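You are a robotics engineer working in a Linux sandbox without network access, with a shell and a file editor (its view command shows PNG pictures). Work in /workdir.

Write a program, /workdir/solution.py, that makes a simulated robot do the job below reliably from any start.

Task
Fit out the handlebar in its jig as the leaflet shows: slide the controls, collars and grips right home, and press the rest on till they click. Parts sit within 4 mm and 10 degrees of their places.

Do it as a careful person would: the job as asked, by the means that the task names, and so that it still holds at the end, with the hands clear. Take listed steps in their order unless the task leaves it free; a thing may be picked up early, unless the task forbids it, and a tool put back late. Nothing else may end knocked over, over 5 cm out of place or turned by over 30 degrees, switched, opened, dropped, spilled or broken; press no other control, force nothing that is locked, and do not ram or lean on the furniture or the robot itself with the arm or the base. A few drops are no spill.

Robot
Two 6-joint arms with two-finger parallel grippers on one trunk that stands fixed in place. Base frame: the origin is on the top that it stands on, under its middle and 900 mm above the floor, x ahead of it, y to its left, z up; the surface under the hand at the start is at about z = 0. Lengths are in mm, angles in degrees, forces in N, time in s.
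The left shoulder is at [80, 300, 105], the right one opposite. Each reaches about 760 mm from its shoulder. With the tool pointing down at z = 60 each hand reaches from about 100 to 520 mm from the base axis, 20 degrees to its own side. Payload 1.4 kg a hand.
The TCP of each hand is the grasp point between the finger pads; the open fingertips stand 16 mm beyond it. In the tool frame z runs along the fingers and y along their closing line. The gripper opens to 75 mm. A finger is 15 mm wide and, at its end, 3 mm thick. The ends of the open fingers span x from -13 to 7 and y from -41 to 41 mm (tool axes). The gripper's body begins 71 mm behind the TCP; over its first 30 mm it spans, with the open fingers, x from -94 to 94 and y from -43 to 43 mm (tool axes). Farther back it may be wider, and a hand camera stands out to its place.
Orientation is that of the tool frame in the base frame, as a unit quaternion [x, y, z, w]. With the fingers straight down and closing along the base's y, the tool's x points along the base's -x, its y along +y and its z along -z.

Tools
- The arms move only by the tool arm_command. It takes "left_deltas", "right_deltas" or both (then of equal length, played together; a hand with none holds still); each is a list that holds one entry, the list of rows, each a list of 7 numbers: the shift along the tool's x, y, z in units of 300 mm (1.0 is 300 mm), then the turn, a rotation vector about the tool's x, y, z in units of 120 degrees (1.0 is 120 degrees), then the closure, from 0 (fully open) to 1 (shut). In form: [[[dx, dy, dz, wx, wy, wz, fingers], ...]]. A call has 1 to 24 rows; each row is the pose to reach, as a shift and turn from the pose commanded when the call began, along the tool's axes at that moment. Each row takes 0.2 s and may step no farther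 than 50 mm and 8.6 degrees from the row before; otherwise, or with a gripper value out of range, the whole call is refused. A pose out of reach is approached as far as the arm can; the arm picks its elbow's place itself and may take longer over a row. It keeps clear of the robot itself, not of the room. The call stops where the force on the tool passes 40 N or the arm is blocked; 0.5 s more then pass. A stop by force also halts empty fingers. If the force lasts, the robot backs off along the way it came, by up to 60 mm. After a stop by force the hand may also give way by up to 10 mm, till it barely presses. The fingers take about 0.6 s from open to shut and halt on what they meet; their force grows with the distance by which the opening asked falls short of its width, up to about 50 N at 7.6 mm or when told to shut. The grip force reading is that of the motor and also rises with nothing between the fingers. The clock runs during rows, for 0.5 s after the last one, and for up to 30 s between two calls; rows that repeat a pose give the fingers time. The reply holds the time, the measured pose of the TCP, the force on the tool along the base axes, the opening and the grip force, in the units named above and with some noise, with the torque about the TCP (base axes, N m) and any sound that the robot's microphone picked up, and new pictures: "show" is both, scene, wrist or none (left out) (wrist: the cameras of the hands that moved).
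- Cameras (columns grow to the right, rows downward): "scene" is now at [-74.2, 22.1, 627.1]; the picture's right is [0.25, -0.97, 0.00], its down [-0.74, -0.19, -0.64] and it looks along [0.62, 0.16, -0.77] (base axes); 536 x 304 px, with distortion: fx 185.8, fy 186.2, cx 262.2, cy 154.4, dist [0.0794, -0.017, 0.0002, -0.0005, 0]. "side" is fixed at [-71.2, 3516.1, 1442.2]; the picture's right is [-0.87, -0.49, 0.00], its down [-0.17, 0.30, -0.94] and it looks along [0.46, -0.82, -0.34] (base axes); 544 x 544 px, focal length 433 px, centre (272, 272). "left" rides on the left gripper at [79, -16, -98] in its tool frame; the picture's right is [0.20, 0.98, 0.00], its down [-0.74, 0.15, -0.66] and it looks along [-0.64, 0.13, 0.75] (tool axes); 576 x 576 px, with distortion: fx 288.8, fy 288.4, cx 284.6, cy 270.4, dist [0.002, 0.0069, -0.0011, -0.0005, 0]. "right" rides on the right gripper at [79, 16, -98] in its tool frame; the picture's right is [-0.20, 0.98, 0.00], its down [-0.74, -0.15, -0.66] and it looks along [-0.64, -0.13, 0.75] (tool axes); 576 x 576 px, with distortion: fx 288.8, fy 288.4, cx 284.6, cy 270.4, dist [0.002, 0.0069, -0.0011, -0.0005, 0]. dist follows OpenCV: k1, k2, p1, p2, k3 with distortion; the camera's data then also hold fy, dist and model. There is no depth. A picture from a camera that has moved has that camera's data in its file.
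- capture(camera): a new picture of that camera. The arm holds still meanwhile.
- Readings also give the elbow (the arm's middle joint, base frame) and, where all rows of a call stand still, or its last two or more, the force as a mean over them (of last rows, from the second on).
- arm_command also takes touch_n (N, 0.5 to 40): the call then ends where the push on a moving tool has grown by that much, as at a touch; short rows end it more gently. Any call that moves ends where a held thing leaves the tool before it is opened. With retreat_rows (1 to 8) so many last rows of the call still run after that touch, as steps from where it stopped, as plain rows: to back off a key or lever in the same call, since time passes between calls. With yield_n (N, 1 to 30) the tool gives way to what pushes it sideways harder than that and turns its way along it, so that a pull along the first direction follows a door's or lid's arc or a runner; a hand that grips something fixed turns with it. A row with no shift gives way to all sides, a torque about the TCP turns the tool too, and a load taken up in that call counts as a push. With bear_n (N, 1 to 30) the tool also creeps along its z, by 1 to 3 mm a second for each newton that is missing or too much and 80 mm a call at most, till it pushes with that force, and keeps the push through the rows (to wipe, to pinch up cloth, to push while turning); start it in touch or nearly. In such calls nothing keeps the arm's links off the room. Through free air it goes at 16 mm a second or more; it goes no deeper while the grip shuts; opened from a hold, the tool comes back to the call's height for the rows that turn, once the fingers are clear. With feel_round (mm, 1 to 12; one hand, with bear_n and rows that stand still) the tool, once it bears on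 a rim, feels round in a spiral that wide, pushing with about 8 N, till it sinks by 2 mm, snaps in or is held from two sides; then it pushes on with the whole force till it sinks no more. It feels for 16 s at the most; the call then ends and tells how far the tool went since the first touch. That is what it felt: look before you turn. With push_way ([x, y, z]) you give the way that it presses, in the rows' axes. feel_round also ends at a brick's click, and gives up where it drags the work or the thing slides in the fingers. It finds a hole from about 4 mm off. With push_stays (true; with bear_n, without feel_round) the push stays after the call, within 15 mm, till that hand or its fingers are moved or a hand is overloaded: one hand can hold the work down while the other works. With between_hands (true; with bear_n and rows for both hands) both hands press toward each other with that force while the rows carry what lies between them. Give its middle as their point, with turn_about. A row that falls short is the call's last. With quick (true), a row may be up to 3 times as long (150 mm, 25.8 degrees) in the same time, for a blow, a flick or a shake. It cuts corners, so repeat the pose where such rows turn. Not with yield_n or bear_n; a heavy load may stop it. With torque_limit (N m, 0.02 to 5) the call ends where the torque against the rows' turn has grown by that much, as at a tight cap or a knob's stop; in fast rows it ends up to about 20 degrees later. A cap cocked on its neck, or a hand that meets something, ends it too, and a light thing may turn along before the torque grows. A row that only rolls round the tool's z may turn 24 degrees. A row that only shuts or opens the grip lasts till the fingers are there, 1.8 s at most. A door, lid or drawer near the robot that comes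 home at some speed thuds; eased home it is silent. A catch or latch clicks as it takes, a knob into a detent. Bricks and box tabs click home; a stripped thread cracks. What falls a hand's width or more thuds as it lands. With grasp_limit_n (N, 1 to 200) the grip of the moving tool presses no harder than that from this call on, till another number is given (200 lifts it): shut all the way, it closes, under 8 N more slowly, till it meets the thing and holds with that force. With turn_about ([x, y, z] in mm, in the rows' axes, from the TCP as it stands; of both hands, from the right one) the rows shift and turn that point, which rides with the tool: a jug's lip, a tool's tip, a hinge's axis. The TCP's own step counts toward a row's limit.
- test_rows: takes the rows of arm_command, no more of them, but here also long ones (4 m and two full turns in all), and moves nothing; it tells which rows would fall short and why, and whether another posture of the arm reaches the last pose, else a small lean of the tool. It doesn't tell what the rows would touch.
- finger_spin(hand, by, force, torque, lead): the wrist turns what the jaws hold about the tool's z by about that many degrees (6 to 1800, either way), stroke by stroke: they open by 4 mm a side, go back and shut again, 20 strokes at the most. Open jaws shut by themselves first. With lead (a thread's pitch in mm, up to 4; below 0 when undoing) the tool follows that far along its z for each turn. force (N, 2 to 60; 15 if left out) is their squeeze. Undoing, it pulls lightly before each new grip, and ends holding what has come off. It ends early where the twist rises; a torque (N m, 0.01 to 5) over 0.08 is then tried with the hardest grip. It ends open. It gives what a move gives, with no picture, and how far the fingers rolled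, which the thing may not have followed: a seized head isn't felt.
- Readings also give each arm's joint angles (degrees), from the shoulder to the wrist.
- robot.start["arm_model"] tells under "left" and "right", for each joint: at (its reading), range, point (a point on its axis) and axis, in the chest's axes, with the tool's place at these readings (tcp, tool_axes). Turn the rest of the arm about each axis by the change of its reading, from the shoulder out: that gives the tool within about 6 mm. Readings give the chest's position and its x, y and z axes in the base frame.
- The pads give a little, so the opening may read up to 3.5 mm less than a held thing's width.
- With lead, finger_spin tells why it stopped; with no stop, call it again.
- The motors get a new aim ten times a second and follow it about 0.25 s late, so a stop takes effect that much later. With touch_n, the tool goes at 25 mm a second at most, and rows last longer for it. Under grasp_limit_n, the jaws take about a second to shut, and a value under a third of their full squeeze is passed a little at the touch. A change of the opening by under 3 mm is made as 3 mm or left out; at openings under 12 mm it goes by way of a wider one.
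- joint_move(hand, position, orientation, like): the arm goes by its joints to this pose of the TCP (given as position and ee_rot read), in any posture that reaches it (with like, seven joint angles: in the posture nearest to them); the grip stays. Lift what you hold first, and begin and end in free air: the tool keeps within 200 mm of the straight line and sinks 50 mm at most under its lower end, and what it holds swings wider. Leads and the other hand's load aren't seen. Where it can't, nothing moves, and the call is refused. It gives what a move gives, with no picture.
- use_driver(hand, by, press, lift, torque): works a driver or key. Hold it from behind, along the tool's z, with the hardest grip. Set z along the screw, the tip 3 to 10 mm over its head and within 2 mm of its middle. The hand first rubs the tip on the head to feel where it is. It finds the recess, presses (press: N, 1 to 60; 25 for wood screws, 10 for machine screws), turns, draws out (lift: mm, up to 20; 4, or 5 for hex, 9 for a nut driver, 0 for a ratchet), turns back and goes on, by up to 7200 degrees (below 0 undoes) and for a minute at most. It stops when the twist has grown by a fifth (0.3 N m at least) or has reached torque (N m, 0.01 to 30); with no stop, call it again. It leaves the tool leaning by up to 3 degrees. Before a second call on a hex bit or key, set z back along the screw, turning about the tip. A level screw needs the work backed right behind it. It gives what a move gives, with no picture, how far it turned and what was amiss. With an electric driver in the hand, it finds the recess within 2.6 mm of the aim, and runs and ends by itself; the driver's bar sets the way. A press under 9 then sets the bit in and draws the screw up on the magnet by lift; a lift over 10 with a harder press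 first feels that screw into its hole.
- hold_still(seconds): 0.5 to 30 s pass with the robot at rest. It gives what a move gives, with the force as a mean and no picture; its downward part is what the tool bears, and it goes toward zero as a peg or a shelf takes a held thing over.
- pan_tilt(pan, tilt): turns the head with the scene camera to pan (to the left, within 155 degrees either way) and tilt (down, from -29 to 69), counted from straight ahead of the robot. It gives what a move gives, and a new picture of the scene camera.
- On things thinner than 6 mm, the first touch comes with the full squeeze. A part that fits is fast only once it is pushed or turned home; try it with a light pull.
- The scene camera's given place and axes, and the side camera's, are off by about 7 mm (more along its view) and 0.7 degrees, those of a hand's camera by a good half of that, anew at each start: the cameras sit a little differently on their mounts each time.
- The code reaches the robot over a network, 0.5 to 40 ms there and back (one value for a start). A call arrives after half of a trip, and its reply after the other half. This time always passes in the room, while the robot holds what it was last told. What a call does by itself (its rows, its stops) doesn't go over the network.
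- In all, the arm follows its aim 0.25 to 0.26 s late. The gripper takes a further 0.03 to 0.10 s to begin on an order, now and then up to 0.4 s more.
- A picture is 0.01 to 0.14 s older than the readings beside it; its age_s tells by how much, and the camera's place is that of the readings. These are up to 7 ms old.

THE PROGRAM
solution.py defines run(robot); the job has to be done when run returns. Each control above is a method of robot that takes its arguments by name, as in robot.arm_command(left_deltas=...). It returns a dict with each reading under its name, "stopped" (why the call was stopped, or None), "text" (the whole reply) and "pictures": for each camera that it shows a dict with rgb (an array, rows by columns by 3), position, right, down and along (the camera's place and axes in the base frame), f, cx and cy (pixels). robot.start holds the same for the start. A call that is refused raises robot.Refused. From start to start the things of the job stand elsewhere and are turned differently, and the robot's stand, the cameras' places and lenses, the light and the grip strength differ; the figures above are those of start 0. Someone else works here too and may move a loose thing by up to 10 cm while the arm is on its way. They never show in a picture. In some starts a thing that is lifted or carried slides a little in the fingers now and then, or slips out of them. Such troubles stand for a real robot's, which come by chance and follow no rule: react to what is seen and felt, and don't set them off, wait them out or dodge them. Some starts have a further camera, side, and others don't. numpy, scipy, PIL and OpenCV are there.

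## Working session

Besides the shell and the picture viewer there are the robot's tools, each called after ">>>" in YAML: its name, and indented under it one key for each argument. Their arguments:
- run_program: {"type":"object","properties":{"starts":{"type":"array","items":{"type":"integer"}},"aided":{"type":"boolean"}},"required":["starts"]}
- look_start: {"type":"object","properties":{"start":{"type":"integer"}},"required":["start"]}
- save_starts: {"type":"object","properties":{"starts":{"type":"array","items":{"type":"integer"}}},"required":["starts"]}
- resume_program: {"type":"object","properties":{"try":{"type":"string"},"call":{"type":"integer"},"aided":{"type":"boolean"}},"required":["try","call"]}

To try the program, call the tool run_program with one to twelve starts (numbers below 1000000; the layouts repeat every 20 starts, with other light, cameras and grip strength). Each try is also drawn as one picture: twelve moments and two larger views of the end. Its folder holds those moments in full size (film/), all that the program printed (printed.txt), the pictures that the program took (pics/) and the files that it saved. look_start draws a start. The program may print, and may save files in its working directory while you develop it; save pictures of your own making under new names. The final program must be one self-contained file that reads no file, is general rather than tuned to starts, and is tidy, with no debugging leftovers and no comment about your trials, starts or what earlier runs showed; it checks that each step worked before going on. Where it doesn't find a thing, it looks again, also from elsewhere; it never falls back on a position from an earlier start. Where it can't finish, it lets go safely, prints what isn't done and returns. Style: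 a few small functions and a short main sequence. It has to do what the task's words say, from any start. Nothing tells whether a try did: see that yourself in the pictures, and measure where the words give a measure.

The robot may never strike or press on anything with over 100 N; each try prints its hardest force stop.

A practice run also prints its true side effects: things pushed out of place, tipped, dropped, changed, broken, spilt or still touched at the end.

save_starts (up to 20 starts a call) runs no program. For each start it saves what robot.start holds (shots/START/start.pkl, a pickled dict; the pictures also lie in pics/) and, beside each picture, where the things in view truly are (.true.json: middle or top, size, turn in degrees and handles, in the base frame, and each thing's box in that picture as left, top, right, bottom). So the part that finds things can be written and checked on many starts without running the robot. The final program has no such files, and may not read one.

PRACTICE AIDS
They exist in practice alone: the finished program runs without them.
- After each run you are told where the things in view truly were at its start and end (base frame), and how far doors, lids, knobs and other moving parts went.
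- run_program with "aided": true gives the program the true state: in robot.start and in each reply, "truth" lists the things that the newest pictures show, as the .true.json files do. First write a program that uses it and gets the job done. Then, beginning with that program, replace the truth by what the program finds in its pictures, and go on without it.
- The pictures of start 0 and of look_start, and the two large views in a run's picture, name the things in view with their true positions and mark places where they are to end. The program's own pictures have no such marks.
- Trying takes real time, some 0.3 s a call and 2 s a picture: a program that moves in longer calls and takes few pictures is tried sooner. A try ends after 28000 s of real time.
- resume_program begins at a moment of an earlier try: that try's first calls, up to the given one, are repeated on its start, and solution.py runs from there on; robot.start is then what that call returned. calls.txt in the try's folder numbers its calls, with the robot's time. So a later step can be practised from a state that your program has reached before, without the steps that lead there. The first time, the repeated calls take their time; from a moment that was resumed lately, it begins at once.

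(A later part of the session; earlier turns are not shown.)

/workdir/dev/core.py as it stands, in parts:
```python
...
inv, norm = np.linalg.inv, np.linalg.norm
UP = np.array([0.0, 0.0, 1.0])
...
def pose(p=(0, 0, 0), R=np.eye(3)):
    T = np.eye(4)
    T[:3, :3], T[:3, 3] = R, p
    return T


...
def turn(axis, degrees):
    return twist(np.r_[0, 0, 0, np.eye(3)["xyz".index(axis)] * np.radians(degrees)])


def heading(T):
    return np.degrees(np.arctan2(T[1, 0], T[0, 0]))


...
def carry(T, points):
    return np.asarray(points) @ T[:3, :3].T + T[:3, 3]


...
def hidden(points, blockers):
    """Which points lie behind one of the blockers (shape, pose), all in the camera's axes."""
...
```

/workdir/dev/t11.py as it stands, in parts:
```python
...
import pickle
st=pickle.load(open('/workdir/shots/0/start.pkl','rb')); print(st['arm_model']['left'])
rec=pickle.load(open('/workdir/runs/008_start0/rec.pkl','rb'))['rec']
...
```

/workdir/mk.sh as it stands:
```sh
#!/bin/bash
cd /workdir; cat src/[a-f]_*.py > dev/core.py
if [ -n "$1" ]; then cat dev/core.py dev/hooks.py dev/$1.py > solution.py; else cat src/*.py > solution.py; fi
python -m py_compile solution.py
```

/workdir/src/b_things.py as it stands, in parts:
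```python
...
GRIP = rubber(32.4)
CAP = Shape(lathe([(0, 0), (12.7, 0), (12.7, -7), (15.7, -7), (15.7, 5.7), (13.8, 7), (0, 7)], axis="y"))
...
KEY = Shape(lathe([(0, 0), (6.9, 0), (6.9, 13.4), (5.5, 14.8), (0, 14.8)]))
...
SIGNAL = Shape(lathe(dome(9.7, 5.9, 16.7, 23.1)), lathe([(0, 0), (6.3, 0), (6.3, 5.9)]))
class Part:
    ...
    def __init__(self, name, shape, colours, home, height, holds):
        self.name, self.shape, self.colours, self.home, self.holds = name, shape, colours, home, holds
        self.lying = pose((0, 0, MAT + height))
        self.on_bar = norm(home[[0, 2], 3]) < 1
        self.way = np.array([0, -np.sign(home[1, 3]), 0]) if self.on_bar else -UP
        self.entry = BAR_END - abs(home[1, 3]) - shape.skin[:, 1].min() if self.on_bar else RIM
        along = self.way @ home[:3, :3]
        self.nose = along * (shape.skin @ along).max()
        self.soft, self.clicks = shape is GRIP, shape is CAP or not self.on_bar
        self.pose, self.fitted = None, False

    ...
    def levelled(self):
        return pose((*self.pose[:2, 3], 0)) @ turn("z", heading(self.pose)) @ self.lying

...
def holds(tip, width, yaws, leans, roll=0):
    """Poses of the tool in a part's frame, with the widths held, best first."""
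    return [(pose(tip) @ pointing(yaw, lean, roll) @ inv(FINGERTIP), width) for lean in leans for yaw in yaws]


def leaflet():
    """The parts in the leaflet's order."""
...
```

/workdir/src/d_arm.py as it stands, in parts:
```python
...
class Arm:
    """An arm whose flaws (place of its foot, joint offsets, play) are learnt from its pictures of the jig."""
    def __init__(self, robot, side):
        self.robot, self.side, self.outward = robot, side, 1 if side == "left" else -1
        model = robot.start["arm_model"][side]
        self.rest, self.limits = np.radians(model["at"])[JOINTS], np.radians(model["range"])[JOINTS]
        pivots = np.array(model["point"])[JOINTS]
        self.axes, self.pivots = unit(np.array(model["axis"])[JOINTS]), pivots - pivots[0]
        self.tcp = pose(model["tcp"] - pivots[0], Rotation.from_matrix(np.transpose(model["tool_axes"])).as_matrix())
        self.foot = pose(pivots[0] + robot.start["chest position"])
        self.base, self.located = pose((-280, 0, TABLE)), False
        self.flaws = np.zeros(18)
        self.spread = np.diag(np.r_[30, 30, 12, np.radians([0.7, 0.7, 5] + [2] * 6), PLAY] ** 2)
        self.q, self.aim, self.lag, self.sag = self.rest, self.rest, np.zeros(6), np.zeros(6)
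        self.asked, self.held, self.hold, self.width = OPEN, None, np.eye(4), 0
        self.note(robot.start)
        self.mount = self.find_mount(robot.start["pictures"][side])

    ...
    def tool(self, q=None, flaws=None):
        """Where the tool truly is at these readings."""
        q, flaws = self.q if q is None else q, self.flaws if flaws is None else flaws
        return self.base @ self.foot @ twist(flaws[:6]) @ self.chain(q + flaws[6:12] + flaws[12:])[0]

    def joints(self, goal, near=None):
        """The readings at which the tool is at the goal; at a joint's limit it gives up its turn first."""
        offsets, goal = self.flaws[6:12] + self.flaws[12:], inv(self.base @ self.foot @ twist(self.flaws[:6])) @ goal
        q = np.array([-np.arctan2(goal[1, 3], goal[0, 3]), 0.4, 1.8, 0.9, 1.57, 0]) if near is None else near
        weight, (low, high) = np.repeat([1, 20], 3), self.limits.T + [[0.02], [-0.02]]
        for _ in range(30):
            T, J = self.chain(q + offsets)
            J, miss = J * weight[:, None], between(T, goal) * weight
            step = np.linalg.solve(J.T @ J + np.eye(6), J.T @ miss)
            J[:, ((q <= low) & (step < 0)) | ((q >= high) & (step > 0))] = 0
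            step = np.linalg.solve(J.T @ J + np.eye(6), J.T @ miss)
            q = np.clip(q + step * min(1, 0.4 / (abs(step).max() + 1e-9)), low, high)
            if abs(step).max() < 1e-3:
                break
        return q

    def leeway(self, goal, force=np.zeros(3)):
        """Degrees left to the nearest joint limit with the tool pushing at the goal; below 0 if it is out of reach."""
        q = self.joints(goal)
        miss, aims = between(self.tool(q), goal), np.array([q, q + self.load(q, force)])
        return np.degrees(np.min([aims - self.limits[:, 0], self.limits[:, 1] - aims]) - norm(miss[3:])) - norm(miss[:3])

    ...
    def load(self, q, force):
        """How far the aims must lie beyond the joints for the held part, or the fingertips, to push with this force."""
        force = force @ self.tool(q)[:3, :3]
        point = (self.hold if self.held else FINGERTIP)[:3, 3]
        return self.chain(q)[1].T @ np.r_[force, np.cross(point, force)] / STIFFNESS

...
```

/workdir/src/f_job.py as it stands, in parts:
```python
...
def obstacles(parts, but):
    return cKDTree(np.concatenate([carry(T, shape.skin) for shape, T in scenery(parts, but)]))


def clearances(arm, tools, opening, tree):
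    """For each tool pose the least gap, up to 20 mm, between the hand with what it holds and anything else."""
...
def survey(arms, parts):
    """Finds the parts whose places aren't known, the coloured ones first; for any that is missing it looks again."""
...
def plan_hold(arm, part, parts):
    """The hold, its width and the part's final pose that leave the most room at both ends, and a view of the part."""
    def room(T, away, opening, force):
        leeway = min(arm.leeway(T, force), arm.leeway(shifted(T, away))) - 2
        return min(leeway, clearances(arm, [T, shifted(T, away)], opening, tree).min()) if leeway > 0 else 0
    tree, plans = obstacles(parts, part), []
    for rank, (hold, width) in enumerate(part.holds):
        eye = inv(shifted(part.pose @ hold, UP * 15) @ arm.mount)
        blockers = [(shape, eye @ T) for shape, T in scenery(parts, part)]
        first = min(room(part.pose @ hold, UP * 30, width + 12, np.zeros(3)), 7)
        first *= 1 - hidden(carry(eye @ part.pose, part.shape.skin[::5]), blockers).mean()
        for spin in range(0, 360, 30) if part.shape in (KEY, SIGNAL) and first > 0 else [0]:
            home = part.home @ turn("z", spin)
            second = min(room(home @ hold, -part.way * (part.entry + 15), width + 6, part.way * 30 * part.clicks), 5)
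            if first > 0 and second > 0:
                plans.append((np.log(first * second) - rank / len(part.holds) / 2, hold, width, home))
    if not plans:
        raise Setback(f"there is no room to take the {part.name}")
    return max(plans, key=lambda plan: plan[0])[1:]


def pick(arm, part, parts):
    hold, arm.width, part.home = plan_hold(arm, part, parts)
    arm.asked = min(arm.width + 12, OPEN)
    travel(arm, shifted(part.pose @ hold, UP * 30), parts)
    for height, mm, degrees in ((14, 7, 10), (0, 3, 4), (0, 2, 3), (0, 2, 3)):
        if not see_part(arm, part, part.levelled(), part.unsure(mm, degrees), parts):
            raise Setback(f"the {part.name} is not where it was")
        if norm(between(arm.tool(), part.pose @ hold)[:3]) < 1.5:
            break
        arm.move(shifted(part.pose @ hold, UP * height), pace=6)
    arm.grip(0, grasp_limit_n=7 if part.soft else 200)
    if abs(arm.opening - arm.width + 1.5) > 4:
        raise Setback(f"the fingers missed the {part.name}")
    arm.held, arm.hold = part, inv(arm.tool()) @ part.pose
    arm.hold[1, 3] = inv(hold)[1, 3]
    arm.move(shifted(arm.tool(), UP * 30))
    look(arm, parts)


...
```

```bash
cd /workdir && export OMP_NUM_THREADS=1 OPENBLAS_NUM_THREADS=1; cat > dev/e6.py <<'EOF'
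def experiment(robot):
    arms, parts = [Arm(robot, side) for side in ("right", "left")], leaflet()
    survey(arms, parts)
    for p in parts[:8]: p.pose=p.home
    for arm,part in zip(arms,parts[8:10]):
        tree=obstacles(parts,part)
        for lean in (20,30,35,40,45):
            for roll in (0,10,20,-10):
                hold=holds((0,1,-3.5),31,[-90],[lean],roll)[0][0]; q=arm.joints(part.home@hold)
                print(arm.side,lean,roll,'pick lw %.0f gap %.1f'%(arm.leeway(part.pose@hold),clearances(arm,[part.pose@hold],43,tree)[0]),'home lw %.0f %.0f'%(arm.leeway(part.home@hold),arm.leeway(part.home@hold,part.way*30)),'q',np.degrees(q).round(),'load',np.degrees(arm.load(q,part.way*30)).round())
    print(np.degrees(arm.limits).T)
EOF
python dev/sim.py e6 0
```

```text
right 20 0 pick lw 31 gap 10.7 home lw 27 27 q [ 36. -11. 118.  61.  74. -52.] load [  4.  -0.  -3. -26. -25.  -0.]
right 20 10 pick lw 24 gap 8.0 home lw 19 19 q [ 32.  -3. 111.  69.  68. -56.] load [  4.  -0.  -3. -23. -27.  -0.]
right 20 20 pick lw 17 gap 4.0 home lw 11 11 q [ 29.   6. 104.  77.  63. -60.] load [  4.  -0.  -3. -20. -28.  -0.]
right 20 -10 pick lw 29 gap 8.6 home lw 35 35 q [ 41. -19. 126.  53.  81. -49.] load [  4.  -0.  -4. -29. -24.  -0.]
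right 30 0 pick lw 26 gap 10.5 home lw 31 31 q [ 29. -16. 124.  57.  64. -57.] load [  4.  -0.  -3. -21. -26.  -0.]
right 30 10 pick lw 22 gap 7.1 home lw 23 23 q [ 26.  -7. 117.  65.  59. -60.] load [  4.  -0.  -3. -19. -27.  -0.]
right 30 20 pick lw 16 gap 3.1 home lw 14 14 q [ 23.   2. 109.  74.  55. -63.] load [  4.  -0.  -2. -16. -28.  -0.]
right 30 -10 pick lw 26 gap 7.7 home lw 39 39 q [ 34. -25. 131.  49.  71. -54.] load [  4.  -0.  -3. -23. -25.  -0.]
right 35 0 pick lw 20 gap 10.3 home lw 33 31 q [ 26. -18. 126.  55.  59. -60.] load [  4.  -0.  -2. -18. -26.  -0.]
right 35 10 pick lw 21 gap 6.6 home lw 25 25 q [ 22.  -9. 119.  63.  54. -62.] load [  4.  -0.  -2. -16. -27.  -0.]
right 35 20 pick lw 15 gap 2.6 home lw 16 16 q [ 20.   1. 112.  72.  51. -65.] load [  4.  -0.  -2. -14. -27.  -0.]
right 35 -10 pick lw 18 gap 7.1 home lw 41 37 q [ 30. -27. 134.  47.  65. -57.] load [  4.  -0.  -3. -20. -25.  -0.]
right 40 0 pick lw 13 gap 9.9 home lw 35 26 q [ 22. -20. 129.  53.  53. -62.] load [  4.  -0.  -2. -15. -26.  -0.]
right 40 10 pick lw 16 gap 6.1 home lw 26 21 q [ 19. -10. 122.  62.  49. -65.] load [  4.  -0.  -2. -13. -26.  -0.]
right 40 20 pick lw 13 gap 2.1 home lw 17 17 q [ 17.  -1. 115.  71.  46. -68.] load [  4.  -0.  -2. -12. -27.  -0.]
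right 40 -10 pick lw 10 gap 6.6 home lw 39 31 q [ 25. -29. 136.  45.  58. -60.] load [  4.  -0.  -2. -17. -25.  -0.]
right 45 0 pick lw 6 gap 9.7 home lw 36 21 q [ 18. -20. 131.  52.  48. -65.] load [  4.  -0.  -2. -12. -25.  -0.]
right 45 10 pick lw 10 gap 5.6 home lw 27 17 q [ 16. -11. 124.  61.  44. -68.] load [  4.  -0.  -2. -11. -25.  -0.]
right 45 20 pick lw 12 gap 1.6 home lw 19 14 q [ 14.  -1. 118.  69.  42. -70.] load [  4.  -0.  -1.  -9. -26.  -0.]
right 45 -10 pick lw 2 gap 6.1 home lw 37 25 q [ 21. -30. 138.  44.  52. -64.] load [  4.  -0.  -2. -14. -25.  -0.]
left 20 0 pick lw 3 gap 12.1 home lw 13 12 q [ -0. -18. 123.  75.  70. -90.] load [  4.   0.   0.   0. -32.  -0.]
left 20 10 pick lw -1 gap 8.0 home lw 19 19 q [ -1. -29. 130.  69.  70. -91.] load [  4.   0.   0.   0. -32.  -0.]
left 20 20 pick lw -4 gap 4.0 home lw 25 25 q [ -1. -40. 137.  63.  70. -91.] load [  4.   0.   0.   0. -32.  -0.]
left 20 -10 pick lw 8 gap 8.6 home lw 6 6 q [ -0.  -8. 116.  82.  70. -90.] load [  4.   0.   0.   0. -32.  -0.]
left 30 0 pick lw -5 gap 11.4 home lw 9 2 q [ -10.  -16.  123.   79.   60. -102.] load [  4.   0.   1.   8. -30.  -0.]
left 30 10 pick lw -8 gap 7.1 home lw 14 6 q [ -12.  -26.  130.   73.   59. -104.] load [  4.   0.   1.   9. -30.  -0.]
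left 30 20 pick lw -12 gap 3.1 home lw 11 10 q [ -15.  -36.  136.   68.   56. -107.] load [  4.   0.   1.  11. -30.  -0.]
left 30 -10 pick lw -1 gap 7.7 home lw 3 -3 q [  -9.   -6.  116.   85.   62. -100.] load [  4.   0.   1.   6. -31.  -0.]
left 35 0 pick lw -8 gap 10.8 home lw 7 -4 q [ -14.  -14.  123.   81.   56. -107.] load [  4.   0.   1.  11. -29.  -0.]
left 35 10 pick lw -12 gap 6.6 home lw 7 -0 q [ -17.  -23.  129.   76.   54. -111.] load [  4.   0.   2.  12. -28.  -0.]
left 35 20 pick lw -16 gap 2.6 home lw 3 2 q [ -21.  -32.  136.   72.   51. -115.] load [  4.   0.   2.  14. -27.  -0.]
left 35 -10 pick lw -4 gap 7.1 home lw 2 -7 q [ -13.   -5.  116.   86.   58. -105.] load [  4.   0.   1.   9. -29.  -0.]
left 40 0 pick lw -12 gap 10.3 home lw 4 -9 q [ -19.  -11.  122.   84.   52. -114.] load [  4.   0.   2.  13. -26.  -0.]
left 40 10 pick lw -16 gap 6.1 home lw 0 -6 q [ -21.  -20.  129.   79.   50. -117.] load [  4.   0.   2.  15. -26.   0.]
left 40 20 pick lw -21 gap 2.1 home lw -3 -4 q [ -23.  -30.  135.   73.   48. -117.] load [  4.   0.   2.  16. -26.   0.]
left 40 -10 pick lw -7 gap 6.6 home lw -1 -12 q [ -16.   -4.  117.   87.   55. -108.] load [  4.   0.   2.  11. -28.   0.]
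left 45 0 pick lw -15 gap 9.8 home lw -1 -14 q [ -21.   -9.  122.   85.   50. -117.] load [  4.   0.   2.  15. -25.   0.]
left 45 10 pick lw -20 gap 5.6 home lw -4 -12 q [ -23.  -19.  129.   79.   49. -117.] load [  4.   0.   2.  16. -25.   0.]
left 45 20 pick lw -25 gap 1.6 home lw -7 -10 q [ -25.  -28.  135.   73.   47. -117.] load [  4.   0.   2.  17. -25.   1.]
left 45 -10 pick lw -10 gap 6.1 home lw -3 -16 q [ -19.   -4.  119.   87.   52. -111.] load [  4.   0.   2.  13. -26.   0.]
[[-148.  -88.    2.  -88.    2. -118.]
 [ 173.  118.  175.   88.  178.  118.]]
sim s 36.6 cpu 1.334667682647705
```

```bash
cd /workdir && export OMP_NUM_THREADS=1 OPENBLAS_NUM_THREADS=1; python - <<'EOF'
import pickle,numpy as np
s=pickle.load(open('shots/0/start.pkl','rb'))
for k in ('left','right'): print(np.round(s['arm_model'][k]['axis'],2).tolist())
p='src/b_things.py'; s=open(p).read()
s=s.replace('''        self.soft, self.clicks = shape is GRIP, shape is CAP or not self.on_bar
''','''        self.soft, self.round, self.clicks = shape is GRIP, shape in (KEY, SIGNAL), shape is CAP or not self.on_bar
''')
s=s.replace('''turn("z", heading(self.pose)) @ self.lying''','''turn("z", 0 if self.round else heading(self.pose)) @ self.lying''')
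open(p,'w').write(s)
p='src/f_job.py'; s=open(p).read()
s=s.replace('''        first = min(room(part.pose @ hold, UP * 30, width + 12, np.zeros(3)), 7)
        first *= 1 - hidden(carry(eye @ part.pose, part.shape.skin[::5]), blockers).mean()
        for spin in range(0, 360, 30) if part.shape in (KEY, SIGNAL) and first > 0 else [0]:''','''        first = min(room(part.pose @ hold, UP * 30, width + 12, np.zeros(3)), 7)
        first *= 1 - hidden(carry(eye @ part.pose, part.shape.skin[::5]), blockers).mean()
        for spin in range(0, 360, 30) if part.round and first > 0 else [0]:''')
s=s.replace("- rank / len(part.holds) / 2, hold","- rank / len(part.holds) / 2 - (spin > 0), hold")
s=s.replace("    tree, plans = obstacles(parts, part), []\n","    tree, plans, part.pose = obstacles(parts, part), [], part.levelled()\n")
s=s.replace('''    arm.held, arm.hold = part, inv(arm.tool()) @ part.pose
''','''    arm.held, arm.hold = part, inv(arm.tool()) @ part.pose
''')
open(p,'w').write(s)
EOF
./mk.sh e5 && python dev/sim.py e5 0 | grep -E "PLAN|30N|SETB" | tail -14
```

```text
[[0.0, 0.0, -1.0], [0.01, 1.0, 0.0], [0.0, 0.0, 0.0], [0.01, 1.0, 0.0], [0.01, 1.0, 0.0], [1.0, -0.01, -0.01], [0.01, 0.01, 1.0]]
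[[0.0, 0.0, 1.0], [-0.01, 1.0, 0.0], [0.0, 0.0, 0.0], [-0.01, 1.0, 0.0], [-0.01, 1.0, 0.0], [-1.0, -0.01, 0.02], [-0.02, 0.02, -1.0]]
t426 PLAN right end cap right t None lean 30 yaw [90, 90] 31.4
   30N load deg [  4.1  -0.1  -2.8 -20.8 -25.5  -0. ] margin [139.4  72.2  54.4  49.2  37.4  61.5]
t476 PLAN left end cap left t None lean 10 yaw [-90, -90] 31.4
   30N load deg [  4.1  -0.   -0.9  -7.2 -31.2  -0. ] margin [159.3  70.4  53.3  21.   47.1  38.1]
t521 PLAN display left t None lean 30 yaw [-90, -90] 49.6
   30N load deg [-0.   6.   6.8 10.7  6.2  0. ] margin [130.9  85.7  55.2  23.9  71.5  74.3]
t571 PLAN cover right t None lean 20 yaw [0, 0] 53.8
t621 PLAN key right t None lean 30 yaw [30, 30] 13.8
   30N load deg [-0.   8.1  6.9 11.5 -5.7  0. ] margin [100.2  96.2  76.4  23.7  73.4  79.7]
t682 PLAN lamp left t None lean 10 yaw [-90, -90] 32
   30N load deg [-0.   7.   5.4  0.1 -1.5  0. ] margin [129.7  95.4  83.   17.1  79.2  71.7]
t731 PLAN right signal right t None lean 20 yaw [30, 30] 19.4
t780 PLAN left signal right t None lean 20 yaw [90, 90] 19.4
   30N load deg [-0.  10.   6.1  6.6  1.8  0. ] margin [116.   65.7  50.4   9.   79.5  87. ]
```

```bash
cd /workdir && export OMP_NUM_THREADS=1 OPENBLAS_NUM_THREADS=1; sed -i 's/q = np.array(\[-np.arctan2(goal\[1, 3\], goal\[0, 3\]), 0.4/q = np.array([self.axes[0, 2] * np.arctan2(goal[1, 3], goal[0, 3]), 0.4/' src/d_arm.py && ./mk.sh e5 && python dev/sim.py e5 3 | grep -E "SETB|LIMIT|sim s"
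```

```text
sim s 840.4000000000001 cpu 23.1800754070282
```

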